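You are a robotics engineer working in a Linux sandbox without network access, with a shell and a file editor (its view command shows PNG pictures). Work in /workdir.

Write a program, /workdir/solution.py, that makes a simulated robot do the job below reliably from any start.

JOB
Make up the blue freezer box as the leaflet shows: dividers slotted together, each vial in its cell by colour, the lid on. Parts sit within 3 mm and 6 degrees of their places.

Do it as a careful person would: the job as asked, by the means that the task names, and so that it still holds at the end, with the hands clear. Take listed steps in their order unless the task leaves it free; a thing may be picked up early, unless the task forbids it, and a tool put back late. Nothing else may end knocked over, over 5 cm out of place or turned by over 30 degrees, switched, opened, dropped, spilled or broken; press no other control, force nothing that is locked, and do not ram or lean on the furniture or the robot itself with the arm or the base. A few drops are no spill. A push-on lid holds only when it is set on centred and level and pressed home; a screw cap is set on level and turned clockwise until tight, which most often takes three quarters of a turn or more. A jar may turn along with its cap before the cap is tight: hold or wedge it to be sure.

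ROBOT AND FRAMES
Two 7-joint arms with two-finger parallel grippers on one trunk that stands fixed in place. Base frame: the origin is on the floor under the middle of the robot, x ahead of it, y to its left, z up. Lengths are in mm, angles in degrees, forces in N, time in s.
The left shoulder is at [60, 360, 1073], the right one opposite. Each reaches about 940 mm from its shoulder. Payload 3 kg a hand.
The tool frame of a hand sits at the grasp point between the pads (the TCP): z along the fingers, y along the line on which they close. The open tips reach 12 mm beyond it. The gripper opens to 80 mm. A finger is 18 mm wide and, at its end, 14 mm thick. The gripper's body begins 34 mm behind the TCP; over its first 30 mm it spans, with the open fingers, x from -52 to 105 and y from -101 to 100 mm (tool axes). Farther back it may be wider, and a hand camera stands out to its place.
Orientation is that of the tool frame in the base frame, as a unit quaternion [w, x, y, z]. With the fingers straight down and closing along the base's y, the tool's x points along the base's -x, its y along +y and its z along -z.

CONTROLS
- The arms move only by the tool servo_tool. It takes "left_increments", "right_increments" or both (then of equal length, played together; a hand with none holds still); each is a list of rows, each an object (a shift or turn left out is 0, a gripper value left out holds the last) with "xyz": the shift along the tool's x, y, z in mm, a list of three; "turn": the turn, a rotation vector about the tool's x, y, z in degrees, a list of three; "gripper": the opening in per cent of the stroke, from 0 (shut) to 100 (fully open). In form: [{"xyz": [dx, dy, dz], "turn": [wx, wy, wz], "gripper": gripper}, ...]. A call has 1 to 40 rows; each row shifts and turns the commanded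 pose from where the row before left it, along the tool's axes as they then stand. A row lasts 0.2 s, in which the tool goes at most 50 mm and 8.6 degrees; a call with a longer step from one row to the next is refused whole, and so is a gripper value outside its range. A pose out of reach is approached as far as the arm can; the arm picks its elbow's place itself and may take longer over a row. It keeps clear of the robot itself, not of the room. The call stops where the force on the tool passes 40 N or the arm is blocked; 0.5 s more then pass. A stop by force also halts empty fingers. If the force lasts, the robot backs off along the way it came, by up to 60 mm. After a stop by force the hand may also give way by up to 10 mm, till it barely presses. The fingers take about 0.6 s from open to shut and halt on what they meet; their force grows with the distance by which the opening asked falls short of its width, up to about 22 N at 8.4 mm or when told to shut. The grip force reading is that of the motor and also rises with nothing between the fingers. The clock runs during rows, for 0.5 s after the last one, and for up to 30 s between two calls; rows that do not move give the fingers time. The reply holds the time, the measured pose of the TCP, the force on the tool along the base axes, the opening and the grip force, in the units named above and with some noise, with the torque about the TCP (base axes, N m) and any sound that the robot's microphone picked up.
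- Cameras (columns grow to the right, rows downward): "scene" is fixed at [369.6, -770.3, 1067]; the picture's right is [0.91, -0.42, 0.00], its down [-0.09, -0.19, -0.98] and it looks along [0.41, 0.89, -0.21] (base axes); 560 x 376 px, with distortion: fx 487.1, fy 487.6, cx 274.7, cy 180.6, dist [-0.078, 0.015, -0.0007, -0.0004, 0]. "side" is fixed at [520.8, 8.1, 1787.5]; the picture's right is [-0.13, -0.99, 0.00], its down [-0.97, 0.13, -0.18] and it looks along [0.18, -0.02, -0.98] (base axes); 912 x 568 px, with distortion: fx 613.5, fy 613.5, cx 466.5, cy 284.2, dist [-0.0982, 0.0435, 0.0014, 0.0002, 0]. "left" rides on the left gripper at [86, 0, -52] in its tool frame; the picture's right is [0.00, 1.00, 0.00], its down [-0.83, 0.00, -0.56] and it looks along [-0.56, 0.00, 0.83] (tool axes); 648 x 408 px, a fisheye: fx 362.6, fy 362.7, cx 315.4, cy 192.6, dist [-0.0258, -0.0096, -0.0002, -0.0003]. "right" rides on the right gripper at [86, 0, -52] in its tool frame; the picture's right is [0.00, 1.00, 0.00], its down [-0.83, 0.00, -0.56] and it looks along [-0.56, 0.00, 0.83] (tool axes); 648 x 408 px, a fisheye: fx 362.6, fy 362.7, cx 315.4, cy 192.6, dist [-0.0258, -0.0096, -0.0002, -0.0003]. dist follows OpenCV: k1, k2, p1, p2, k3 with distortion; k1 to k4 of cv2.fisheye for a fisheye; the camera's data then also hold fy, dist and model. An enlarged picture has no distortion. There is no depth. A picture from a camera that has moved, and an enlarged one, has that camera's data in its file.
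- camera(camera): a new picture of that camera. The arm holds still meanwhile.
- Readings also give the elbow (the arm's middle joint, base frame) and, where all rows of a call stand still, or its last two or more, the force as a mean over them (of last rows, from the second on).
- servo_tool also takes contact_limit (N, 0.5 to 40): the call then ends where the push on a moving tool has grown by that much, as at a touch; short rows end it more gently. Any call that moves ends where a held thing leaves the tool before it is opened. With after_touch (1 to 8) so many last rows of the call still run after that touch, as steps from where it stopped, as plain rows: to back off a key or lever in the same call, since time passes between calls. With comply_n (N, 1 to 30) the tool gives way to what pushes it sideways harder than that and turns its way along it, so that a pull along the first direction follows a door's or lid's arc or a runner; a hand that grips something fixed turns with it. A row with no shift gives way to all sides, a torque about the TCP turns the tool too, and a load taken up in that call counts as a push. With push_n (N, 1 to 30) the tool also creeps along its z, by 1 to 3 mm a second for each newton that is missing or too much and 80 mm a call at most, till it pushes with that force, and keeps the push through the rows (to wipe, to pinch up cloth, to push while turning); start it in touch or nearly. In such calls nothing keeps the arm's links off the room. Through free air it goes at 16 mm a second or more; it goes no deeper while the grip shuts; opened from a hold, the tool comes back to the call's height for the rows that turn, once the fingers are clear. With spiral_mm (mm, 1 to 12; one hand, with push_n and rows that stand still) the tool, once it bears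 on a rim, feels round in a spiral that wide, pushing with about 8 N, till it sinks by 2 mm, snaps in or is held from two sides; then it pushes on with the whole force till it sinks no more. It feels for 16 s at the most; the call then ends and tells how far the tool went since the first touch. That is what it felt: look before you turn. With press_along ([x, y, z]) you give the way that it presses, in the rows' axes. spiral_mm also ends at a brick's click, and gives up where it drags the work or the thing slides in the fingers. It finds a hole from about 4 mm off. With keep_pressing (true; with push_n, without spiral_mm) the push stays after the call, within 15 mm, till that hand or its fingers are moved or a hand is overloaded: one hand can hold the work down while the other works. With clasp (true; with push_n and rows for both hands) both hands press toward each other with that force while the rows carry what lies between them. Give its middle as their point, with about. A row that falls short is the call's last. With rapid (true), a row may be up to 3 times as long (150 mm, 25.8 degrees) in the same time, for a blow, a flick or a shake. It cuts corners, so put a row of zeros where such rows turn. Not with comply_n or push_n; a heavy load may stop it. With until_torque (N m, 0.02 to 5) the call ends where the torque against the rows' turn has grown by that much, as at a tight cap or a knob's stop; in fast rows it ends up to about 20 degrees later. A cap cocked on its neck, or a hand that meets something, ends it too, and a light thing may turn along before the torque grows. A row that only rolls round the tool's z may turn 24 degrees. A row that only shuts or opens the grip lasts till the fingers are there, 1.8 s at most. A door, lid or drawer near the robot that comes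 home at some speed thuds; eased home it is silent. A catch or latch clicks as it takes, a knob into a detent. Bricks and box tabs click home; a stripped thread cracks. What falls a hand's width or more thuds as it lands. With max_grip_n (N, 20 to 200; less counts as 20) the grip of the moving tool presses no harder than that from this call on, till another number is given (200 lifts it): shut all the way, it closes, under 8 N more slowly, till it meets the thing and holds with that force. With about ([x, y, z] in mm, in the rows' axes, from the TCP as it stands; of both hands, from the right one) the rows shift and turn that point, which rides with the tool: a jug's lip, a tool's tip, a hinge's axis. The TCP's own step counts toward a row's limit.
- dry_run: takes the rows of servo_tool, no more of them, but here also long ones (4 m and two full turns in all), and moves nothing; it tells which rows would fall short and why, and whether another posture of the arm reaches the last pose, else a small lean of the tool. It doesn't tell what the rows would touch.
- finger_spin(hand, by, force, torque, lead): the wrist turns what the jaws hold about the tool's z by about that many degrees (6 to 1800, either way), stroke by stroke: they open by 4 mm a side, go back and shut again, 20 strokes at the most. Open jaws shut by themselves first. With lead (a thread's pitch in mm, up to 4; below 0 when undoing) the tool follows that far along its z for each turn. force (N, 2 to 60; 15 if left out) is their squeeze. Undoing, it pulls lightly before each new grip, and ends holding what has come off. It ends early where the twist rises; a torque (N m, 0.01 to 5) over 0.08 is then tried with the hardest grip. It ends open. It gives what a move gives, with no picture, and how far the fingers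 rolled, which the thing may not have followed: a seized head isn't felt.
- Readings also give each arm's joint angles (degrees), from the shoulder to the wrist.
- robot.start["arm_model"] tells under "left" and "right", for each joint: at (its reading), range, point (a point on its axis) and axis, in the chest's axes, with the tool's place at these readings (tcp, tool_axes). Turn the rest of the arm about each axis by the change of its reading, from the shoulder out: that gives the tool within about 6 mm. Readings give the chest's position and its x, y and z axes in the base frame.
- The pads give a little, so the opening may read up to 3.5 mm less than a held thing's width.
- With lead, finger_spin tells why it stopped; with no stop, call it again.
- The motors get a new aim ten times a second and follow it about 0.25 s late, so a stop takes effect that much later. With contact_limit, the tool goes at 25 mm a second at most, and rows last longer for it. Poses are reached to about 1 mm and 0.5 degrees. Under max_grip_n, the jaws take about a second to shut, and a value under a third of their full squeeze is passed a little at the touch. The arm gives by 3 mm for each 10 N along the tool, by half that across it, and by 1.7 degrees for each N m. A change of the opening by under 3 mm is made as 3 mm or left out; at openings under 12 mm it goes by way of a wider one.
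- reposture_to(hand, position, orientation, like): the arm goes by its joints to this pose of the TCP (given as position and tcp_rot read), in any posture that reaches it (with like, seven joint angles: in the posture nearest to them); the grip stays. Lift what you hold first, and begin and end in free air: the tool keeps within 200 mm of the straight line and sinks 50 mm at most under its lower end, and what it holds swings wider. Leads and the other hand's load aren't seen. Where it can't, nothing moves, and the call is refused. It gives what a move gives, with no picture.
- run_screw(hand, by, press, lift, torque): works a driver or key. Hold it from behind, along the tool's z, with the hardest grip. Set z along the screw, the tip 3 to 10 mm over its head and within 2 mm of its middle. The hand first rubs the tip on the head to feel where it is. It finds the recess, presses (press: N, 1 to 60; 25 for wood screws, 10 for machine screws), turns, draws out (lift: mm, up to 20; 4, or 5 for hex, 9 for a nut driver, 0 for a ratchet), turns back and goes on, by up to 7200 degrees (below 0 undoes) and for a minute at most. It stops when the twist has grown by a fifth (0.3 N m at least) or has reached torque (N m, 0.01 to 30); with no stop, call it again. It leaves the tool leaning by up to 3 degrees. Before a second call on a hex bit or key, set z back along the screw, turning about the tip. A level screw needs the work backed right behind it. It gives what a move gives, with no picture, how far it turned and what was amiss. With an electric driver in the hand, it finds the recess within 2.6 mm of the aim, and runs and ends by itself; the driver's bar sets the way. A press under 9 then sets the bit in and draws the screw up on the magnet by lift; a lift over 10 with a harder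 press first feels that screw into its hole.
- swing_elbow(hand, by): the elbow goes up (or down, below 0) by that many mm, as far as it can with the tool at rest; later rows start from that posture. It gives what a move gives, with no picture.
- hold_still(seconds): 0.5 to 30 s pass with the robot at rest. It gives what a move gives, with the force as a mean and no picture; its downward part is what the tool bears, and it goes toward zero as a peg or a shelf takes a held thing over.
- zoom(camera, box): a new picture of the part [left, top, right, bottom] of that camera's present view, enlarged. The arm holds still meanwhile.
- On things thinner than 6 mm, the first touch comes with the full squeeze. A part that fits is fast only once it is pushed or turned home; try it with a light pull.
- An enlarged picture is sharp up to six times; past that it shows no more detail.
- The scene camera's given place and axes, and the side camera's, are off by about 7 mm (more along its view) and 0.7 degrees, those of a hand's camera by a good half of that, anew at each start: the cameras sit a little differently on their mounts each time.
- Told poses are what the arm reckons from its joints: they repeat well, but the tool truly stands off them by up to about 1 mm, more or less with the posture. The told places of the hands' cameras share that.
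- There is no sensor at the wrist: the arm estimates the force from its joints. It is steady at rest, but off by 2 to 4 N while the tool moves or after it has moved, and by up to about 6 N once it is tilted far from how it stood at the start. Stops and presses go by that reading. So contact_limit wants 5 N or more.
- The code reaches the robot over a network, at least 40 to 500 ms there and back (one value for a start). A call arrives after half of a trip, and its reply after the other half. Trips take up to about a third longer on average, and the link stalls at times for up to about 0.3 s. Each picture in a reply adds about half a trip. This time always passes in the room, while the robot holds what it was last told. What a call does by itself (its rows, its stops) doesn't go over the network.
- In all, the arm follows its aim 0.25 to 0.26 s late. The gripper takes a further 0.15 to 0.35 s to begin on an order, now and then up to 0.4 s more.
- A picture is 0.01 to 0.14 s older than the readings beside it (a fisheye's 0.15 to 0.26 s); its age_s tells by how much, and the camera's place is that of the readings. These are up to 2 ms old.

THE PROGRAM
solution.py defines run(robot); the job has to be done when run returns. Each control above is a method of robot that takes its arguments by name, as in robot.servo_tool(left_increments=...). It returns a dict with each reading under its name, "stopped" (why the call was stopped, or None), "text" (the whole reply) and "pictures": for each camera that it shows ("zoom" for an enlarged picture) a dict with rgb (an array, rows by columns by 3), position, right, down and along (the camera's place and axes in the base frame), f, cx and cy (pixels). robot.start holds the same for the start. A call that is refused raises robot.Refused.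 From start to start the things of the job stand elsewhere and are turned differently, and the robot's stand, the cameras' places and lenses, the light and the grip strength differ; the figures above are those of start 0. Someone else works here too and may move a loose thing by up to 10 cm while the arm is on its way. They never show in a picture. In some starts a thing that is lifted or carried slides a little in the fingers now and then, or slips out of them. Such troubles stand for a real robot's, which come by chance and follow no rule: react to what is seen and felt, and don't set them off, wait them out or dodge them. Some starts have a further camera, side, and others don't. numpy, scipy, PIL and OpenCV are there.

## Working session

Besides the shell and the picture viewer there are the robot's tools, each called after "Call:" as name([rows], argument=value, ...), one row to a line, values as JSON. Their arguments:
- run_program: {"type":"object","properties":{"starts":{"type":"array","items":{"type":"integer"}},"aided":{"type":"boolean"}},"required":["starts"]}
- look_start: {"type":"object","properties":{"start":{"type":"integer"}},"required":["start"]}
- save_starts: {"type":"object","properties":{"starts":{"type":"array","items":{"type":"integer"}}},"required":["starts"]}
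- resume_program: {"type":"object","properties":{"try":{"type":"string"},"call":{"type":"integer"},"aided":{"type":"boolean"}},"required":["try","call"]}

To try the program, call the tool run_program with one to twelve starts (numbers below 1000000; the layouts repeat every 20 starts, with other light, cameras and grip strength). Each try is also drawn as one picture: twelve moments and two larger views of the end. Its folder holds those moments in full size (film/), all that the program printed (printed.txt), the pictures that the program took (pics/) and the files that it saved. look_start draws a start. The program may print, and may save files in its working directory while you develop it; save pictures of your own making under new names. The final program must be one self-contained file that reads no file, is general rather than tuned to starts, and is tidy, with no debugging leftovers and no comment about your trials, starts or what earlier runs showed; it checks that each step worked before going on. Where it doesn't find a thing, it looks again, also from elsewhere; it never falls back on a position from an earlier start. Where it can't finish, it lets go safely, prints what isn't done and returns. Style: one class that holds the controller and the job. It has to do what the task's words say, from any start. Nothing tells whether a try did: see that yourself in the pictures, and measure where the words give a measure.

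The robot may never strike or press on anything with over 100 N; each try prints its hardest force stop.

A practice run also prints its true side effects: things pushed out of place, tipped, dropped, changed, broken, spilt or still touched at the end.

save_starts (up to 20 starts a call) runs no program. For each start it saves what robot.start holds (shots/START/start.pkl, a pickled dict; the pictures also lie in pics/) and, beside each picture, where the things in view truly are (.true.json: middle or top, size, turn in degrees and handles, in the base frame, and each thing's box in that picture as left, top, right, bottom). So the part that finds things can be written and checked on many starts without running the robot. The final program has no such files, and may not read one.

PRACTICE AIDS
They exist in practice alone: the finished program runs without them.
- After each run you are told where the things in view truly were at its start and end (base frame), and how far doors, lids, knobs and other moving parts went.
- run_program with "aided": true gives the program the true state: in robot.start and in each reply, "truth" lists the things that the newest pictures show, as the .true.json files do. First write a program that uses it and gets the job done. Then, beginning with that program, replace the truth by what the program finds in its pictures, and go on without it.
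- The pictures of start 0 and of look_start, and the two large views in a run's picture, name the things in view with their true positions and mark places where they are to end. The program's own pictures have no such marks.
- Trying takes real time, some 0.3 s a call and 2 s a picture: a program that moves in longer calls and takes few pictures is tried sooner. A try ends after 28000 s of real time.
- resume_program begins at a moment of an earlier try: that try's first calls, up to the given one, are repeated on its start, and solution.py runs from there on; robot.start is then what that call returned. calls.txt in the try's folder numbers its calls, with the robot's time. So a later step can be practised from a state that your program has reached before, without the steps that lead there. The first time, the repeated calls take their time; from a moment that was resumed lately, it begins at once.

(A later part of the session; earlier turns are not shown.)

```bash
cd /workdir; ls; cat build.sh; wc -l src/*.py; ls runs | tail -20
```

```text
build.sh
dev
pics
runs
shots
solution.py
src
src_v1
start0
#!/bin/bash
cd /workdir
if [ "$1" = final ]; then cat src/a_core.py src/b_job.py > solution.py; else cat src/a_core.py src/b_job.py src/z_dev.py $1 > solution.py; fi
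python3 -c "import ast;ast.parse(open('/workdir/solution.py').read())"; wc -l solution.py
  855 src/a_core.py
 1016 src/b_job.py
  100 src/z_dev.py
 1971 total
018_start74
018_start77
018_start78
018_start79
018_start90
018_start95
018_start98
019_start11
019_start3
019_start31
019_start41
019_start61
019_start63
019_start65
019_start77
019_start81
019_start83
019_start86
019_start95
020_start3
```

```bash
cd /workdir; sed -n 1,430p src/a_core.py
```

```text
"""Make up the blue freezer box: long dividers, short dividers, vials, lid.

Every part has a small edge model that is fitted to the pictures of the hand
cameras. Over the box, the carrying hand and the free hand both look at the
part and the box, so each part is aimed by where it truly hangs in the fingers.
Lengths are in mm, angles in degrees; a pose is a 4 x 4 matrix in the base frame.
"""
import collections
import functools
import itertools
import math
from types import SimpleNamespace

import cv2
import numpy as np
from numpy.linalg import inv, norm
from scipy.optimize import least_squares
from scipy.spatial.transform import Rotation

HANDS = ("left", "right")
OTHER = {"left": "right", "right": "left"}


# ---------------------------------------------------------------- frames

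def frame(position=(0, 0, 0), turn=(0, 0, 0)):
    pose = np.eye(4)
    pose[:3, :3] = cv2.Rodrigues(np.radians(np.asarray(turn, float)))[0]
    pose[:3, 3] = position
    return pose


def spin(angle):
    return frame(turn=(0, 0, angle))


def raised(pose, height):
    return frame((0, 0, height)) @ pose


def moved(pose, points):
    return np.asarray(points, float) @ pose[:3, :3].T + pose[:3, 3]


def turn_of(pose):
    return Rotation.from_matrix(pose[:3, :3]).as_rotvec(degrees=True)


def share_of(step, share):
    return frame(step[:3, 3] * share, turn_of(step) * share)


def is_near(one, other):
    step = inv(one) @ other
    return norm(step[:3, 3]) < 8 and norm(turn_of(step)) < 10


def yaw_of(pose):
    return math.degrees(math.atan2(pose[1, 0], pose[0, 0]))


def lean_of(pose):
    return math.degrees(math.acos(np.clip(pose[2, 2], -1, 1)))


def level(pose):
    return frame(pose[:3, 3], (0, 0, yaw_of(pose)))


def along(axis, position):
    """A pose whose z is the axis and whose y is level."""
    lean = math.degrees(math.atan2(math.hypot(axis[0], axis[1]), axis[2]))
    heading = math.degrees(math.atan2(axis[1], axis[0]))
    return frame(position, (0, 0, heading)) @ frame(turn=(0, lean, 0))


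# ---------------------------------------------------------------- the kit
# A thing's x is its length, its z is up and its origin lies in its underside
# (the box's on its inner floor).

PITCH = 22.5
BOX_INSIDE = (56.05, 33.55)
BOX_RIBS = (52.5, 30.0)
BOX_FLOOR = 22.0
BOX_SHOULDER = 16.0
BOX_RIM = 30.0
BOARD_TOP = 10.0
DIVIDER_HEIGHT = 40.0
DIVIDER_THICKNESS = 2.5
VIAL_HEIGHT = 62.0
VIAL_RADIUS = 8.0
CAP_HEIGHT = 14.0
CAP_RADIUS = 8.65
LID_HEIGHT = 52.0
HANDLE_TOP = 66.0

# The leaflet's view from above, as cells to the right of and beyond the middle one.
PATTERN = {(0, 0): "green", (-1, 1): "red", (1, 1): "purple", (-2, 0): "yellow",
           (2, 0): "yellow", (-1, -1): "purple", (1, -1): "red"}
HOLDERS = (("long divider", 0, 32), ("long divider", 0, 70),
           ("short divider", 45, -50), ("short divider", -45, -50),
           ("short divider", 45, -10), ("short divider", -45, -10))
HUES = {"red": (-30, 15), "yellow": (34, 72), "green": (118, 185),
        "purple": (241, 305), "blue": (202, 237)}


def pieces(lines, longest=9.0):
    """Cuts lines into short pieces, as an array n x 2 x 3."""
    out = []
    for start, end in np.asarray(lines, float):
        marks = np.linspace(start, end, 1 + math.ceil(norm(end - start) / longest))
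        out += zip(marks[:-1], marks[1:])
    return np.array(out).reshape(-1, 2, 3)


def outline(half_x, half_y, z, x=0, y=0, corner=3):
    a, b = half_x - corner, half_y - corner
    return ([[(x - a, y + s * half_y, z), (x + a, y + s * half_y, z)] for s in (-1, 1)]
            + [[(x + s * half_x, y - b, z), (x + s * half_x, y + b, z)] for s in (-1, 1)])


def uprights(half_x, half_y, low, high):
    return [[(x, y, low), (x, y, high)] for x in (-half_x, half_x) for y in (-half_y, half_y)]


def cuboid(half_x, half_y, low, high, x=0, y=0):
    return [(x - half_x, y - half_y, low), (x + half_x, y + half_y, high)]


def walls(half_x, half_y, high, inner=BOX_INSIDE):
    """Four solids from the inner half sizes out to these."""
    x, y = inner
    return ([cuboid(half_x, (half_y - y) / 2, 0, high, 0, s * (half_y + y) / 2) for s in (-1, 1)]
            + [cuboid((half_x - x) / 2, half_y, 0, high, s * (half_x + x) / 2) for s in (-1, 1)])


def shape(lines, solids, middle, rough=(), clear=(), longest=9.0):
    """Rough lines serve the search only; clear solids hide nothing."""
    every = np.array(list(solids) + list(clear), float)
    return SimpleNamespace(
        edges=pieces(lines, longest), rough=pieces(rough), middle=np.array([0, 0, middle], float),
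        opaque=np.array(solids, float), solids=every,
        corners=np.array(list(itertools.product(*zip(every[:, 0].min(0), every[:, 1].max(0))))))


def divider_shape(half, slots, slots_up):
    def z(height):
        return height if slots_up else DIVIDER_HEIGHT - height

    thick = DIVIDER_THICKNESS / 2
    ends = [-half] + [s + side for s in slots for side in (-1.65, 1.65)] + [half]
    flat = [((-half + 2, z(0)), (half - 2, z(0)))]
    solids = [cuboid(half, thick, *sorted((z(0), z(19.5))))]
    for left, right in zip(ends[::2], ends[1::2]):
        flat.append(((left + 2, z(40)), (right - 2, z(40))))
        flat += [((x, z(2 if abs(x) == half else 21)), (x, z(36.5))) for x in (left, right)]
        solids.append(cuboid((right - left) / 2, thick, *sorted((z(19.5), z(40))),
                             (left + right) / 2))
    lines = [[(x, y, height) for x, height in line] for line in flat for y in (-thick, thick)]
    return shape(lines, solids, 30)


def kit_shapes():
    holders = [(60 if kind == "long divider" else 37.5, x, y) for kind, x, y in HOLDERS]
    return {
        "box": shape(
            outline(58.25, 35.75, BOX_RIM) + outline(*BOX_INSIDE, BOX_RIM)
            + outline(55.25, 32.75, BOX_RIM - 0.8) + outline(61.5, 39, BOX_SHOULDER - 0.2),
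            walls(58.25, 35.75, BOX_RIM) + walls(61.5, 39, BOX_SHOULDER - 0.2)
            + walls(75.75, 55.6, 6) + [cuboid(75.75, 55.6, -BOX_FLOOR, -1)],
            BOX_RIM, rough=outline(75.75, 55.6, 6) + outline(62, 39.5, 6),
            clear=walls(*BOX_INSIDE, BOX_RIM, BOX_RIBS)),
        "long divider": divider_shape(54.7, PITCH * np.arange(-1.5, 2), True),
        "short divider": divider_shape(32.2, PITCH * np.arange(-0.5, 1), False),
        "vial": shape([], [cuboid(7.5, 7.5, 0, VIAL_HEIGHT)], VIAL_HEIGHT - CAP_HEIGHT / 2),
        "lid": shape(
            outline(61.5, 39, LID_HEIGHT) + outline(61.5, 39, 0) + uprights(61.5, 39, 3, 49)
            + 2 * (outline(21.6, 5.6, HANDLE_TOP - 0.4, corner=1.5)
                   + outline(21.6, 5.6, LID_HEIGHT + 0.4, corner=1.5)
                   + uprights(21.6, 5.6, LID_HEIGHT + 2, HANDLE_TOP - 2)),
            [cuboid(21.6, 5.6, LID_HEIGHT, HANDLE_TOP - 0.4)], 59,
            clear=[cuboid(61.5, 39, 0, LID_HEIGHT)]),
        "divider board": shape(
            outline(95, 90, BOARD_TOP)
            + [line for half, x, y in holders for line in outline(half, 6, 22, x, y)],
            [cuboid(95, 90, 0, BOARD_TOP)]
            + [cuboid(half, 2.2, 0, 22, x, y + s) for half, x, y in holders for s in (-3.8, 3.8)],
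            BOARD_TOP, longest=15),
        "vial board": shape(
            outline(85, 100, BOARD_TOP) + outline(76, 33, 30, 0, -47),
            [cuboid(85, 100, 0, BOARD_TOP), cuboid(76, 33, 0, 30, 0, -47)], BOARD_TOP, longest=15),
        "leaflet": shape(outline(210, 148.5, 0), [cuboid(210, 148.5, -10, 0)], 0, longest=25),
    }


SHAPES = kit_shapes()
DIVIDERS = ("long divider", "short divider")
PARTS = DIVIDERS + ("vial", "lid")


def thing(kind, pose, colour=None):
    """Its share is how much of its edges showed when it was last fitted to pictures."""
    return SimpleNamespace(kind=kind, pose=pose, colour=colour, shape=SHAPES[kind], share=0.0)


def without(items, *apart):
    return [item for item in items if all(item is not other for other in apart)]


def name_of(item):
    return f"{item.colour} vial" if item.kind == "vial" else item.kind


def twins_of(kind):
    """The turns after which a part looks the same."""
    return [spin(angle) for angle in range(0, 360, 15 if kind == "vial" else 180)]


def middle_of(item):
    return moved(item.pose, item.shape.middle)


def vial_edges(eye):
    """The outline of a vial as it shows from a point in its own frame."""
    heading, away = math.atan2(eye[1], eye[0]), math.hypot(eye[0], eye[1])
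    neck = VIAL_HEIGHT - CAP_HEIGHT

    def point(radius, angle, z):
        return radius * math.cos(heading + angle), radius * math.sin(heading + angle), z

    lines = []
    for radius, low, high in ((VIAL_RADIUS, 1.5, neck), (CAP_RADIUS, neck, VIAL_HEIGHT)):
        side = math.acos(min(1.0, radius / away))
        top = high - 1
        if high == neck and eye[2] > neck:
            top -= 3.5 * (eye[2] - neck) / away
        if top > low + 3:
            lines += [[point(radius, s * side, low + 1), point(radius, s * side, top)]
                      for s in (-1, 1)]
    for radius, z, whole in ((VIAL_RADIUS, 0, eye[2] < 0), (CAP_RADIUS, neck, False),
                             (CAP_RADIUS, VIAL_HEIGHT, eye[2] > VIAL_HEIGHT)):
        if z == 0 and away < 0.25 * eye[2]:
            continue
        angles = np.radians(np.arange(-180, 181, 30) if whole else np.arange(-75, 76, 30))
        lines += [[point(1.02 * radius, a, z), point(1.02 * radius, b, z)]
                  for a, b in zip(angles[:-1], angles[1:])]
    return pieces(lines, 7.0)


# ---------------------------------------------------------------- the hand
# In the tool frame.

STROKE = 80.0
PLAY = 10.0
FINGERS_DOWN = frame(turn=(0, 180, 0))
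PAD_CORNERS = [(-9, 0, 9), (-6, 0, 12), (6, 0, 12), (9, 0, 9)]
CAMERA = frame((86, 0, -52), (0, -34.2, 0)) @ spin(90)


def finger_solids(opening):
    parts = ((9, 0, 14, -5.5, 9), (6, 0, 14, 9, 12), (9.5, 8, 18, -9, -5.5),
             (10, 10, 21.5, -15, -9), (11, 10, 25.5, -36, -15))
    return [cuboid(x, (outer - inner) / 2, low, high, 0, s * (opening + inner + outer) / 2)
            for x, inner, outer, low, high in parts for s in (-1, 1)]


PALM_SOLIDS = [cuboid(17, 101, -40, -34), cuboid(23, 101, -128, -40), cuboid(44, 44, -210, -105),
               cuboid(12, 17, -84, -46, -42), cuboid(5, 16, -85, -49, 93),
               cuboid(12, 16, -78, -58, 93), cuboid(19, 16, -73, -65, 92),
               cuboid(25, 6, -100, -72, 50)]
HAND_BALLS = np.array([(0, y, z, 36) for y in (-75, -25, 25, 75) for z in (-60, -103)]
                      + [(0, y, -12, 24) for y in (-42, -14, 14, 42)]
                      + [(85, 0, -68, 30), (-35, 0, -65, 30), (45, 0, -88, 22), (0, 0, -150, 50)])
WRIST = (0, 0, -207)
LINK_RADIUS = 62.0
FOREARM_BULGE = (40, 55, 60)


def surface_points(solids, spacing):
    points = []
    for low, high in np.asarray(solids, float):
        axes = [np.linspace(a, b, 1 + math.ceil((b - a) / spacing)) for a, b in zip(low, high)]
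        grid = np.stack(np.meshgrid(*axes), -1).reshape(-1, 3)
        points.append(grid[((grid == low) | (grid == high)).any(1)])
    return np.vstack(points)


PALM_POINTS = surface_points(PALM_SOLIDS, 11.0)
SHUT_FINGER_POINTS = surface_points(finger_solids(0.01), 4.0)


@functools.cache
def hand_points(*openings):
    return np.vstack([PALM_POINTS] + [SHUT_FINGER_POINTS + np.sign(SHUT_FINGER_POINTS)
                                      * (0, opening / 2, 0) for opening in openings])


def hand_solids(opening):
    return np.array(finger_solids(opening) + PALM_SOLIDS)


def beyond(over):
    return (norm(np.maximum(over, 0), axis=-1) + np.minimum(over.max(-1), 0)).min(1)


def outside(points, solids):
    return beyond(np.maximum(solids[:, 0] - points[:, None], points[:, None] - solids[:, 1]))


def distances(points, item):
    """How far each point lies outside of the thing; below zero inside."""
    local = moved(inv(item.pose), points)
    if item.kind != "vial":
        return outside(local, item.shape.solids)
    return beyond(np.stack([np.hypot(local[:, 0], local[:, 1]) - CAP_RADIUS,
                            np.abs(local[:, 2] - VIAL_HEIGHT / 2) - VIAL_HEIGHT / 2], -1)[:, None])


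def clearance(points, things, bench, radii=0.0, enough=15.0):
    """The least distance from balls at the points to the things and the bench, up to enough."""
    radii = np.broadcast_to(radii, len(points))
    least, reach = min(enough, (points[:, 2] - radii).min() - bench), enough + radii.max()
    for item in things:
        corners = moved(item.pose, item.shape.corners)
        near = ((points > corners.min(0) - reach) & (points < corners.max(0) + reach)).all(1)
        if near.any():
            least = min(least, (distances(points[near], item) - radii[near]).min())
    return least


def grasp_at(place, depth, tilt, width, cost, pinch=False, askew=0):
    """A hold whose pads, tilted in their plane, reach that deep below the place's x-y plane.

    For more reach the pads may come askew: they turn the part to themselves as they shut.
    """
    tool = frame(turn=(0, tilt, 0)) @ FINGERS_DOWN
    tips = -moved(tool, PAD_CORNERS)[:, 2].min()
    return SimpleNamespace(pose=place @ raised(tool, tips - depth), width=width, pinch=pinch,
                           askew=frame(turn=(askew, 0, 0)), cost=cost + abs(tilt) / 60 + abs(askew))


def divider_grasps(kind):
    """By its faces from any edge, or, to take it up when it lies flat, pinched by two edges."""
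    half = SHAPES[kind].solids[0, 1, 0]
    tabs = PITCH * np.arange(-(half // PITCH), half // PITCH + 1)
    tops = [(frame((x, 0, DIVIDER_HEIGHT)), abs(x) / 15) for x in tabs]
    rims = tops + [(frame((x, 0, 0), (0, 180, 0)), 5 + abs(x) / 15) for x in tabs]
    rims += [(frame((s * half, 0, DIVIDER_HEIGHT / 2), (0, s * 90, 0)), 5) for s in (-1, 1)]
    spans = [(x, DIVIDER_HEIGHT / 2, 0, DIVIDER_HEIGHT) for x in tabs]
    spans += [(0, z, 90, 2 * half) for z in (10, 20, 30) if 2 * half + PLAY < STROKE]
    return ([grasp_at(rim, 12, tilt, DIVIDER_THICKNESS, cost)
             for rim, cost in rims for tilt in range(-60, 61, 15)]
            + [grasp_at(rim, 12, tilt, DIVIDER_THICKNESS, cost, askew=askew)
               for rim, cost in tops for tilt in range(-30, 31, 15) for askew in (-8, -4, 4, 8)]
            + [grasp_at(frame((x, 0, z), (90, 0, 0)) @ spin(turn + flip), DIVIDER_THICKNESS / 2,
                        tilt, width, 7 + abs(tilt) / 8, pinch=True)
               for x, z, turn, width in spans for flip in (0, 180)
               for tilt in (-24, -12, 0, 12, 24)])


def vial_grasps():
    """Round the cap from above; or, clear of what it lies on, from one side or by its ends."""
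    cap = frame(SHAPES["vial"].middle)
    return ([grasp_at(cap, 7.5, tilt, 2 * CAP_RADIUS, 0) for tilt in range(-45, 46, 15)]
            + [grasp_at(frame((0, 0, z), (0, s * 90, 0)), 5.2, -s * tilt, 2 * radius, cost)
               for z, radius, cost in ((cap[2, 3], CAP_RADIUS, 1), (35, VIAL_RADIUS, 2),
                                       (18, VIAL_RADIUS, 3))
               for s in (-1, 1) for tilt in (-15, 0, 15, 30, 37.5, 45, 52.5, 60)]
            + [grasp_at(frame((0, 0, VIAL_HEIGHT / 2), (0, 90, 0)) @ spin(turn), 5.2, tilt,
                        VIAL_HEIGHT, 6) for turn in (-90, 90) for tilt in (-30, -15, 0, 15, 30)])


def lid_grasps():
    return [grasp_at(frame((0, 0, HANDLE_TOP), (0, 0, turn)), 12.5, tilt, width, cost)
            for turn, width, cost in ((0, 12, 0), (90, 44, 1)) for tilt in range(-60, 61, 15)]


def usable(kind, grasps):
    return sorted((grasp for grasp in grasps
                   if distances(moved(grasp.pose, PALM_POINTS), thing(kind, np.eye(4))).min() > 4),
                  key=lambda grasp: grasp.cost)


GRASPS = {kind: usable(kind, grasps) for kind, grasps in zip(
    PARTS, [*map(divider_grasps, DIVIDERS), vial_grasps(), lid_grasps()])}


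# ---------------------------------------------------------------- pictures

def make_view(picture):
    told = np.eye(4)
    u, _, vt = np.linalg.svd(np.array([picture["right"], picture["down"], picture["along"]]).T)
    told[:3, :3], told[:3, 3] = u @ vt, picture["position"]
    rgb = np.ascontiguousarray(picture["rgb"][..., :3])
    return SimpleNamespace(
        rgb=rgb, told=told, pose=told, hands=[],
        tones=cv2.GaussianBlur(np.sqrt(rgb.astype(np.float32) + 8), (0, 0), 0.7),
        focal=np.array([picture["f"], picture.get("fy", picture["f"])]),
        centre=np.array([picture["cx"], picture["cy"]]), size=np.array(rgb.shape[1::-1]),
        fisheye=picture["dist"] if picture.get("model") == "fisheye" else None)


def remounted(view, mount):
    """The pose of a hand's view, corrected for how its camera truly sits."""
    return view.camera @ mount @ inv(view.camera) @ view.told


def fisheye_gain(view, angle):
    return 1 + sum(k * angle ** (2 * n + 2) for n, k in enumerate(view.fisheye))


def project(view, points):
    local = (np.asarray(points, float) - view.pose[:3, 3]) @ view.pose[:3, :3]
    if view.fisheye is None:
        scale = 1 / np.maximum(local[..., 2], 1.0)
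    else:
        off = np.hypot(local[..., 0], local[..., 1]) + 1e-9
        angle = np.minimum(np.arctan2(off, local[..., 2]), 1.5)
        scale = angle * fisheye_gain(view, angle) / off
    return view.centre + view.focal * local[..., :2] * scale[..., None]


def rays(view, pixels):
    flat = (np.asarray(pixels, float) - view.centre) / view.focal
    off = norm(flat, axis=-1, keepdims=True) + 1e-9
    angle = np.arctan(off)
    if view.fisheye is not None:
        for _ in range(8):
            angle = off / fisheye_gain(view, angle)
    return np.concatenate([flat / off * np.sin(angle), np.cos(angle)], -1) @ view.pose[:3, :3].T
```

```bash
cd /workdir; sed -n 431,860p src/a_core.py
```

```text
def on_plane(view, pixels, height):
    way = rays(view, pixels)
    return view.pose[:3, 3] + way * (height - view.pose[2, 3]) / np.minimum(way[..., 2:], -0.05)


def inside(view, pixels, margin=2):
    return ((pixels >= margin) & (pixels < view.size - margin)).all(-1)


def sample(image, pixels):
    grid = pixels.reshape(-1, pixels.shape[-2], 2).astype(np.float32)
    out = cv2.remap(image, grid[..., 0], grid[..., 1], cv2.INTER_CUBIC,
                    borderMode=cv2.BORDER_REPLICATE)
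    return out.reshape(pixels.shape[:-1] + image.shape[2:])


def hidden(view, points, things):
    """Which points have a thing or a hand between them and the camera."""
    out = np.zeros(len(points), bool)
    for pose, solids in [(item.pose, item.shape.opaque) for item in things] + view.hands:
        back = inv(pose)
        start = moved(back, points)[:, None]
        way = moved(back, view.pose[:3, 3]) - start + 1e-9
        way *= 1 - 25 / norm(way, axis=-1, keepdims=True)
        a, b = (solids[:, 0] + 0.12 - start) / way, (solids[:, 1] - 0.12 - start) / way
        enter, leave = np.minimum(a, b).max(-1), np.maximum(a, b).min(-1)
        out |= ((enter < leave) & (leave > 0) & (enter < 1)).any(1)
    return out


def visible_edges(view, item, others, rough=False):
    if item.kind == "vial":
        edges = vial_edges(moved(inv(item.pose), view.pose[:3, 3]))
    else:
        edges = np.vstack([item.shape.edges, item.shape.rough]) if rough else item.shape.edges
        others = others + [item]
    ends = moved(item.pose, edges)
    pixels = project(view, ends)
    keep = inside(view, pixels).all(1) & (norm(pixels[:, 1] - pixels[:, 0], axis=1) > 2)
    return edges[keep & ~hidden(view, ends.reshape(-1, 3), others).reshape(-1, 2).any(1)]


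def scan(view, ends, reach):
    """Looks across each piece for image edges, up to reach pixels to both sides."""
    shares = np.linspace(0.06, 0.94, 8)[:, None]
    line = project(view, ends[:, :1] + (ends[:, 1:] - ends[:, :1]) * shares)
    normal = (line[:, -1] - line[:, 0])[:, ::-1] * (-1, 1)
    normal /= norm(normal, axis=1, keepdims=True) + 1e-9
    offsets = 0.5 * np.arange(-2 * math.ceil(reach) - 2, 2 * math.ceil(reach) + 3)
    tones = sample(view.tones, line[:, :, None] + normal[:, None, None] * offsets[:, None]).mean(1)
    slope = norm(tones[:, 2:] - tones[:, :-2], axis=-1)
    before, at, after = slope[:, :-2], slope[:, 1:-1], slope[:, 2:]
    strength = np.where((at > before) & (at >= after), at ** 2 / (at ** 2 + 0.3 ** 2), 0)
    strength *= 0.7 + 0.3 * np.minimum(at / 2, 1)
    exact = offsets[2:-2] + 0.25 * (before - after) / np.minimum(before - 2 * at + after, -1e-6)
    return SimpleNamespace(normal=normal, offsets=offsets[2:-2], exact=exact, strength=strength)


def nudged(item, step):
    middle = item.shape.middle
    return item.pose @ frame(middle + step[:3], step[3:]) @ frame(-middle)


def slopes(view, item, edges):
    """Pixels that each piece moves for a unit step of the thing, as an array n x 2 x 6."""
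    points = edges.mean(1)
    here = project(view, moved(item.pose, points))
    return np.stack([project(view, moved(nudged(item, step), points)) - here
                     for step in 0.1 * np.eye(6)], -1) / 0.1


def search(views, item, others, spread):
    """Shifts the thing, within the spread, to where most of its edges meet image edges."""
    scans = []
    for view in views:
        edges = visible_edges(view, item, others, rough=True)
        if len(edges):
            gain = slopes(view, item, edges) * spread
            reach = min(90.0, 3 + 1.2 * np.percentile(norm(gain, axis=(1, 2)), 80))
            found = scan(view, moved(item.pose, edges), reach)
            scans.append((np.einsum("ni,nik->nk", found.normal, gain), found.strength))
    if not scans:
        return
    swing = np.maximum(np.sqrt((np.vstack([gain for gain, _ in scans]) ** 2).mean(0)), 0.5)
    random = np.random.default_rng(0)
    steps = np.vstack([np.zeros(6), random.normal(0, 0.5, (12000, 6))])
    for blur, keep in ((max(2.0, swing.max() / 8), 60), (max(1.5, swing.max() / 16), 25),
                       (1.3, 10), (0.9, 5), (0.9, 1)):
        score = -0.01 * (steps ** 2).sum(1)
        count = sum(len(gain) for gain, _ in scans)
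        for gain, strength in scans:
            wide, width = strength.copy(), strength.shape[1]
            for k in range(1, min(width, int(5 * blur))):
                fade = math.exp(-0.5 * (0.5 * k / blur) ** 2)
                wide[:, k:] = np.maximum(wide[:, k:], fade * strength[:, :-k])
                wide[:, :-k] = np.maximum(wide[:, :-k], fade * strength[:, k:])
            wide[:, [0, -1]] = 0
            index = np.clip(np.rint(2 * steps @ gain.T).astype(int) + width // 2, 0, width - 1)
            score += wide[np.arange(len(gain)), index].sum(1) / count
        best = steps[np.argsort(-score)[:keep]]
        jitter = random.normal(0, 1, (4000 // keep, keep, 6)) * np.minimum(0.7 * blur / swing, 0.4)
        steps = np.vstack([best, (best + jitter * random.random((4000 // keep, keep, 1)))
                           .reshape(-1, 6)])
    item.pose = nudged(item, best[0] * spread)


def match(view, item, others, reach):
    """The image edge that lies nearest to each visible piece."""
    edges = visible_edges(view, item, others)
    if not len(edges):
        return None
    found = scan(view, moved(item.pose, edges), reach)
    pick = (found.strength * np.exp(-2 * (found.offsets / reach) ** 2)).argmax(1)
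    rows = np.arange(len(edges))
    offset = found.exact[rows, pick].clip(-reach, reach)
    pixels = project(view, moved(item.pose, edges.mean(1))) + found.normal * offset[:, None]
    return SimpleNamespace(view=view, edges=edges, normal=found.normal, offset=offset,
                           pixels=pixels, strength=found.strength[rows, pick])


def fit(views, item, things, spread):
    """Fits the thing's pose to the views and tells the share of its edges that show there.

    The spread is how far it may be off along and about its own axes.
    """
    spread = np.asarray(spread, float)
    others = without(things, item)
    start = item.pose
    search(views, item, others, spread)
    search(views, item, others, np.minimum(spread, 0.5 + spread / 4))
    for reach in (3, 2, 2, 2):
        matches = [m for m in (match(view, item, others, reach) for view in views) if m]
        if not matches:
            return 0.0
        gain = np.vstack([np.einsum("ni,nik->nk", m.normal, slopes(m.view, item, m.edges))
                          for m in matches])
        offset = np.concatenate([m.offset for m in matches])
        strength = np.concatenate([m.strength for m in matches])
        gone = inv(start) @ item.pose
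        gone = np.r_[moved(gone, item.shape.middle) - item.shape.middle, turn_of(gone)]
        step, hold = np.zeros(6), (2 / spread) ** 2
        for _ in range(4):
            weight = strength / (1 + ((offset - gain @ step) / 0.7) ** 2)
            step = np.linalg.solve(gain.T * weight @ gain + np.diag(hold),
                                   gain.T @ (weight * offset) - hold * gone)
        item.pose = nudged(item, step)
    agree = np.minimum(2 * strength, 1) * np.exp(-0.5 * (offset - gain @ step) ** 2)
    item.share = agree.sum() / max(len(agree), 12)
    return item.share


def calibration(sightings, box):
    """The box's pose, each camera's seat on its hand and each hand's offset from its readings.

    They best explain the sightings: for each hand, views with the box's pose as seen in them.
    """
    middle = frame(SHAPES["box"].middle)

    def unpack(guess):
        hands = dict(zip(HANDS, guess[4:].reshape(2, 3, 3)))
        return (level(box) @ frame(guess[:3], (0, 0, guess[3])),
                {hand: frame(*hands[hand][:2]) for hand in HANDS},
                {hand: hands[hand][2] for hand in HANDS})

    def errors(guess):
        pose, mounts, offsets = unpack(guess)
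        out = [guess[4:] / np.tile((3, 3, 7, 0.3, 0.3, 0.3, 0.8, 0.8, 0.5), 2)]
        for hand in HANDS:
            for view, seen in sightings[hand]:
                camera = frame(offsets[hand]) @ remounted(view, mounts[hand])
                due, found = inv(camera) @ pose @ middle, inv(view.pose) @ seen @ middle
                out += [(due - found)[:3, 3] / (0.4, 0.4, 0.8),
                        turn_of(due @ inv(found)) / (0.4, 0.4, 0.15)]
        return np.concatenate(out)

    solution = least_squares(errors, np.zeros(22), loss="soft_l1", f_scale=1.5)
    misfit = np.abs(solution.fun)
    if max(misfit[:18].max(), np.percentile(misfit, 90)) > 4:
        raise RuntimeError("the pictures of the box do not agree")
    return unpack(solution.x)


def has_hue(hue, colour):
    low, high = HUES[colour]
    return (hue - low) % 360 < high - low


def colour_mask(rgb, colour):
    hue, saturation, value = cv2.split(cv2.cvtColor(
        cv2.GaussianBlur(rgb, (0, 0), 0.8).astype(np.float32) / 255, cv2.COLOR_RGB2HSV))
    strong = (saturation > 0.66) & (value > 0.1)
    if colour != "blue":
        strong |= saturation * value > 0.38
    return strong & has_hue(hue, colour)


def tinted(views, item, others):
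    """Whether a vial's cap or the lid's handle has its colour in a view that sees it."""
    point, votes = middle_of(item)[None], []
    for view in views:
        pixel = project(view, point)
        if inside(view, pixel)[0] and not hidden(view, point, others)[0]:
            grid = np.mgrid[-1:1:7j, -1:1:7j].T * 4 * view.focal / norm(point - view.pose[:3, 3])
            hue, saturation, _ = cv2.split(cv2.cvtColor(
                sample(view.rgb, pixel + grid).astype(np.float32) / 255, cv2.COLOR_RGB2HSV))
            votes.append((has_hue(hue, item.colour) & (saturation > 0.35)).mean() > 0.3)
    return any(votes) or not votes


def gleam(views, divider):
    """How many times as bright as the pictures on the whole a divider's upper edge is."""
    points = moved(divider.pose, [[(x, 0, DIVIDER_HEIGHT) for x in (-PITCH, 0, PITCH)]])
    return np.median([sample(view.rgb, project(view, points)).min(-1)
                      / (1 + np.median(view.rgb.min(-1))) for view in views])


def blobs(view, colour):
    """Patches of a colour, each with its outline, its ray and its solid angle."""
    mask = cv2.morphologyEx(colour_mask(view.rgb, colour).astype(np.uint8), cv2.MORPH_OPEN,
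                            np.ones((3, 3), np.uint8))
    out = []
    for contour in cv2.findContours(mask, cv2.RETR_EXTERNAL, cv2.CHAIN_APPROX_NONE)[0]:
        moments = cv2.moments(cv2.convexHull(contour))
        if moments["m00"] >= 12:
            centre = np.array([moments["m10"], moments["m01"]]) / moments["m00"]
            ray, right, below = rays(view, centre + np.array([(0, 0), (1, 0), (0, 1)]))
            area = (moments["m00"] + len(contour) / 2) * norm(np.cross(right - ray, below - ray))
            out.append(SimpleNamespace(view=view, contour=contour[:, 0], ray=ray, area=area))
    return out


def spots(views, colour, areas, miss):
    """Places where patches of a colour and of a size in square mm agree between views."""
    patches = [patch for view in views for patch in blobs(view, colour)]

    def crossing(group):
        across = [np.eye(3) - np.outer(p.ray, p.ray) for p in group]
        return np.linalg.solve(sum(across) + 1e-9 * np.eye(3),
                               sum(a @ p.view.pose[:3, 3] for a, p in zip(across, group)))

    def error(patch, point):
        way = point - patch.view.pose[:3, 3]
        sized = way @ patch.ray > 0 and areas[0] < patch.area * (way @ way) < areas[1]
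        return norm(np.cross(way, patch.ray)) if sized else np.inf

    found = []
    for pair in itertools.combinations(patches, 2):
        if pair[0].view is pair[1].view or pair[0].ray @ pair[1].ray > 0.99:
            continue
        point = crossing(pair)
        if max(error(patch, point) for patch in pair) < miss:
            nearest = [min((p for p in patches if p.view is view), default=None,
                           key=lambda p: error(p, point)) for view in views]
            group = [p for p in nearest if p and error(p, point) < 1.5 * miss]
            point = crossing(group)
            found.append(SimpleNamespace(point=point, patches=group, rank=sum(
                max(0.0, 1 - error(p, point) / (3 * miss)) for p in group)))
    return sorted(found, key=lambda spot: -spot.rank)


def distinct(found):
    """Drops the spots that rest on patches which better spots have used."""
    used, out = set(), []
    for spot in found:
        if sum(id(patch) not in used for patch in spot.patches) >= 2:
            used.update(map(id, spot.patches))
            out.append(spot)
    return out


def long_way(spot):
    """The heading of the longer side of a spot's outline seen from above."""
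    sides = []
    for patch in spot.patches:
        flat = on_plane(patch.view, patch.contour, spot.point[2])[:, :2].astype(np.float32)
        _, (width, height), angle = cv2.minAreaRect(flat)
        sides.append(np.exp(2j * math.radians(angle if width > height else angle + 90)))
    return math.degrees(np.angle(sum(sides))) / 2


def warmth(rgb):
    return (rgb[..., 0] - rgb[..., 2]) / (rgb[..., 0] + rgb[..., 2] + 40) / 0.08


def whiteness(rgb):
    white = rgb.min(-1) / np.percentile(rgb.min(-1), 97)
    return np.maximum(white, 0.75) / 0.1


def brightness(rgb):
    return np.log(rgb.min(-1) + 20) / 0.12


def face_guesses(views, half, feature, start, reach, count):
    """Poses of a rectangle that has more of the feature than its margin all round.

    They lie within the reach of the start: shifts in x, y and z, and turns about z, y and x.
    """
    scale = math.sqrt(min(half))
    rim = pieces(outline(*half, 0), max(half) / 2.5).mean(1)
    outward = np.sign(rim) * (np.abs(rim) > np.r_[half, 1] - 1e-6)
    bands = np.stack([rim + outward * scale * width for width in (-0.53, -1.57, 0.53, 1.57)])
    maps = [feature(cv2.GaussianBlur(view.rgb.astype(np.float32), (0, 0), 1.2)) for view in views]

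    def turns(trials):
        return Rotation.from_euler("ZYX", trials[..., 3:], degrees=True).as_matrix() @ start[:3, :3]

    def score(trials):
        points = (np.einsum("nij,bkj->nbki", turns(trials), bands)
                  + trials[:, None, None, :3] + start[:3, 3])
        total = 0
        for view, values in zip(views, maps):
            pixels = project(view, points)
            column, row = np.moveaxis(np.rint(pixels).clip(0, view.size - 1).astype(int), -1, 0)
            value = values[row, column]
            total += ((value[:, :2] - value[:, 2:]).clip(-1, 1).mean(1)
                      * inside(view, pixels).all(1)).mean(1)
        return total

    random = np.random.default_rng(0)
    trials = random.uniform(-1, 1, (1000 * np.count_nonzero(reach) ** 2 + 8000, 6)) * reach
    cell = np.r_[np.full(3, 1.7 * scale), 20]
    step = np.minimum(np.r_[np.full(3, 1.1 * scale), 7, 10, 20], reach)
    for keep in (600, 400, 200, 100, 100):
        scores = np.concatenate([score(part) for part in np.array_split(trials, 30)])
        trials = trials[np.argsort(-scores)[:8 * keep]]
        firsts = np.unique(np.rint(trials[:, :4] / cell), axis=0, return_index=True)[1]
        best = trials[np.sort(firsts)[:keep]]
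        trials = np.vstack([best] + [best + random.normal(0, step, best.shape) for _ in range(12)])
        step = 0.7 * step
    guesses = []
    for trial in best:
        if all(norm((trial - other)[:4] / cell) > 1.2 for other in guesses):
            guesses.append(trial)
    return [frame(start[:3, 3] + trial[:3], turn_of(turns(trial))) for trial in guesses[:count]]


# ---------------------------------------------------------------- the arm

def make_arm(model, chest):
    axes = np.array(model["axis"], float)
    tool = np.eye(4)
    u, _, vt = np.linalg.svd(np.array(model["tool_axes"]).T)
    tool[:3, :3], tool[:3, 3] = u @ vt, model["tcp"]
    return SimpleNamespace(
        at=np.array(model["at"]), limits=np.array(model["range"]), chest=chest, tool=tool,
        points=np.array(model["point"], float), axes=axes / norm(axes, axis=1, keepdims=True))


def forward(arm, joints):
    """The tool's pose and each joint's point and axis."""
    pose, points, axes = arm.chest, [], []
    for point, axis, angle in zip(arm.points, arm.axes, joints - arm.at):
        points.append(moved(pose, point))
        axes.append(pose[:3, :3] @ axis)
        link = frame(turn=axis * angle)
        link[:3, 3] = point - link[:3, :3] @ point
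        pose = pose @ link
    return pose @ arm.tool, np.array(points), np.array(axes)


def stretch(arm, tool):
    """About how far the wrist is from the shoulder at this pose of the tool."""
    way = moved(arm.chest, arm.points[0]) - moved(tool, WRIST)
    lengthwise = way @ tool[:3, 2]
    return math.hypot(lengthwise, norm(way - lengthwise * tool[:3, 2]) - 88)


def inverse(arm, tool):
    """Joint angles with the elbow up and room to each limit, or None."""
    way = tool[:3, 3] - moved(arm.chest, arm.points[0])
    heading = math.degrees(math.atan2(way[1], way[0])) * arm.axes[0, 2]
    rest = np.array([heading, 20, 0, 110, 0, 50, 0.0])
    pull = np.array([0.3, 0.05, 1, 0.05, 0.3, 0.05, 0]) ** 2
    low, high = arm.limits[:, 0] + 8, arm.limits[:, 1] - 8
    low[3] = 36
    joints = rest.copy()
    pose, _, axes = forward(arm, joints)
    joints[6] = math.degrees(math.atan2(np.cross(pose[:3, 1], tool[:3, 1]) @ axes[6],
                                        pose[:3, 1] @ tool[:3, 1]))
    for count in range(45):
        pose, points, axes = forward(arm, joints)
        error = np.r_[(tool[:3, 3] - pose[:3, 3]) / 300,
                      cv2.Rodrigues(tool[:3, :3] @ pose[:3, :3].T)[0].ravel()]
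        if count > 14 and norm(error) < 5e-4:
            middle = arm.limits[6].mean()
            joints[6] = (joints[6] - middle + 180) % 360 - 180 + middle
            return joints if low[6] < joints[6] < high[6] else None
        gain = np.vstack([np.cross(axes, pose[:3, 3] - points).T / 300, axes.T])
        weight = pull * (0.02 if count < 14 else 0)
        step = np.linalg.solve(gain.T @ gain + np.diag(weight + 5e-4),
                               gain.T @ error + weight * np.radians(rest - joints))
        joints += np.degrees(step) * min(1, 0.4 / (np.abs(step).max() + 1e-9))
        joints[:6] = joints[:6].clip(low[:6], high[:6])
    return None


def arm_balls(arm, joints):
    """The centres and radii of balls that wrap the arm and the hand."""
    tool, points, axes = forward(arm, joints)
    forearm = np.linspace(points[3], points[4], 7)
    links = np.vstack([np.linspace(points[0], points[3], 4), forearm,
                       forearm[-3:] - np.outer(FOREARM_BULGE, axes[5]),
                       np.linspace(points[4], moved(tool, WRIST), 3)[1:]])
    return (np.vstack([links, moved(tool, HAND_BALLS[:, :3])]),
            np.r_[np.full(len(links), LINK_RADIUS), HAND_BALLS[:, 3]])


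def links_of(balls):
    centres, radii = balls
    return centres[radii == LINK_RADIUS], radii[radii == LINK_RADIUS]


def gap_between(one, other):
    return (norm(one[0][:, None] - other[0], axis=-1) - one[1][:, None] - other[1]).min()


def aiming(target, distance, heading, slant, roll=0):
    """The tool pose whose camera looks at the target, slant degrees off straight down."""
    tool = (spin(heading) @ frame(turn=(0, 34.2 - slant, 0)) @ FINGERS_DOWN
            @ frame(turn=roll * CAMERA[:3, 2]))
    camera = tool @ CAMERA
    return frame(target - distance * camera[:3, 2] - camera[:3, 3]) @ tool
```

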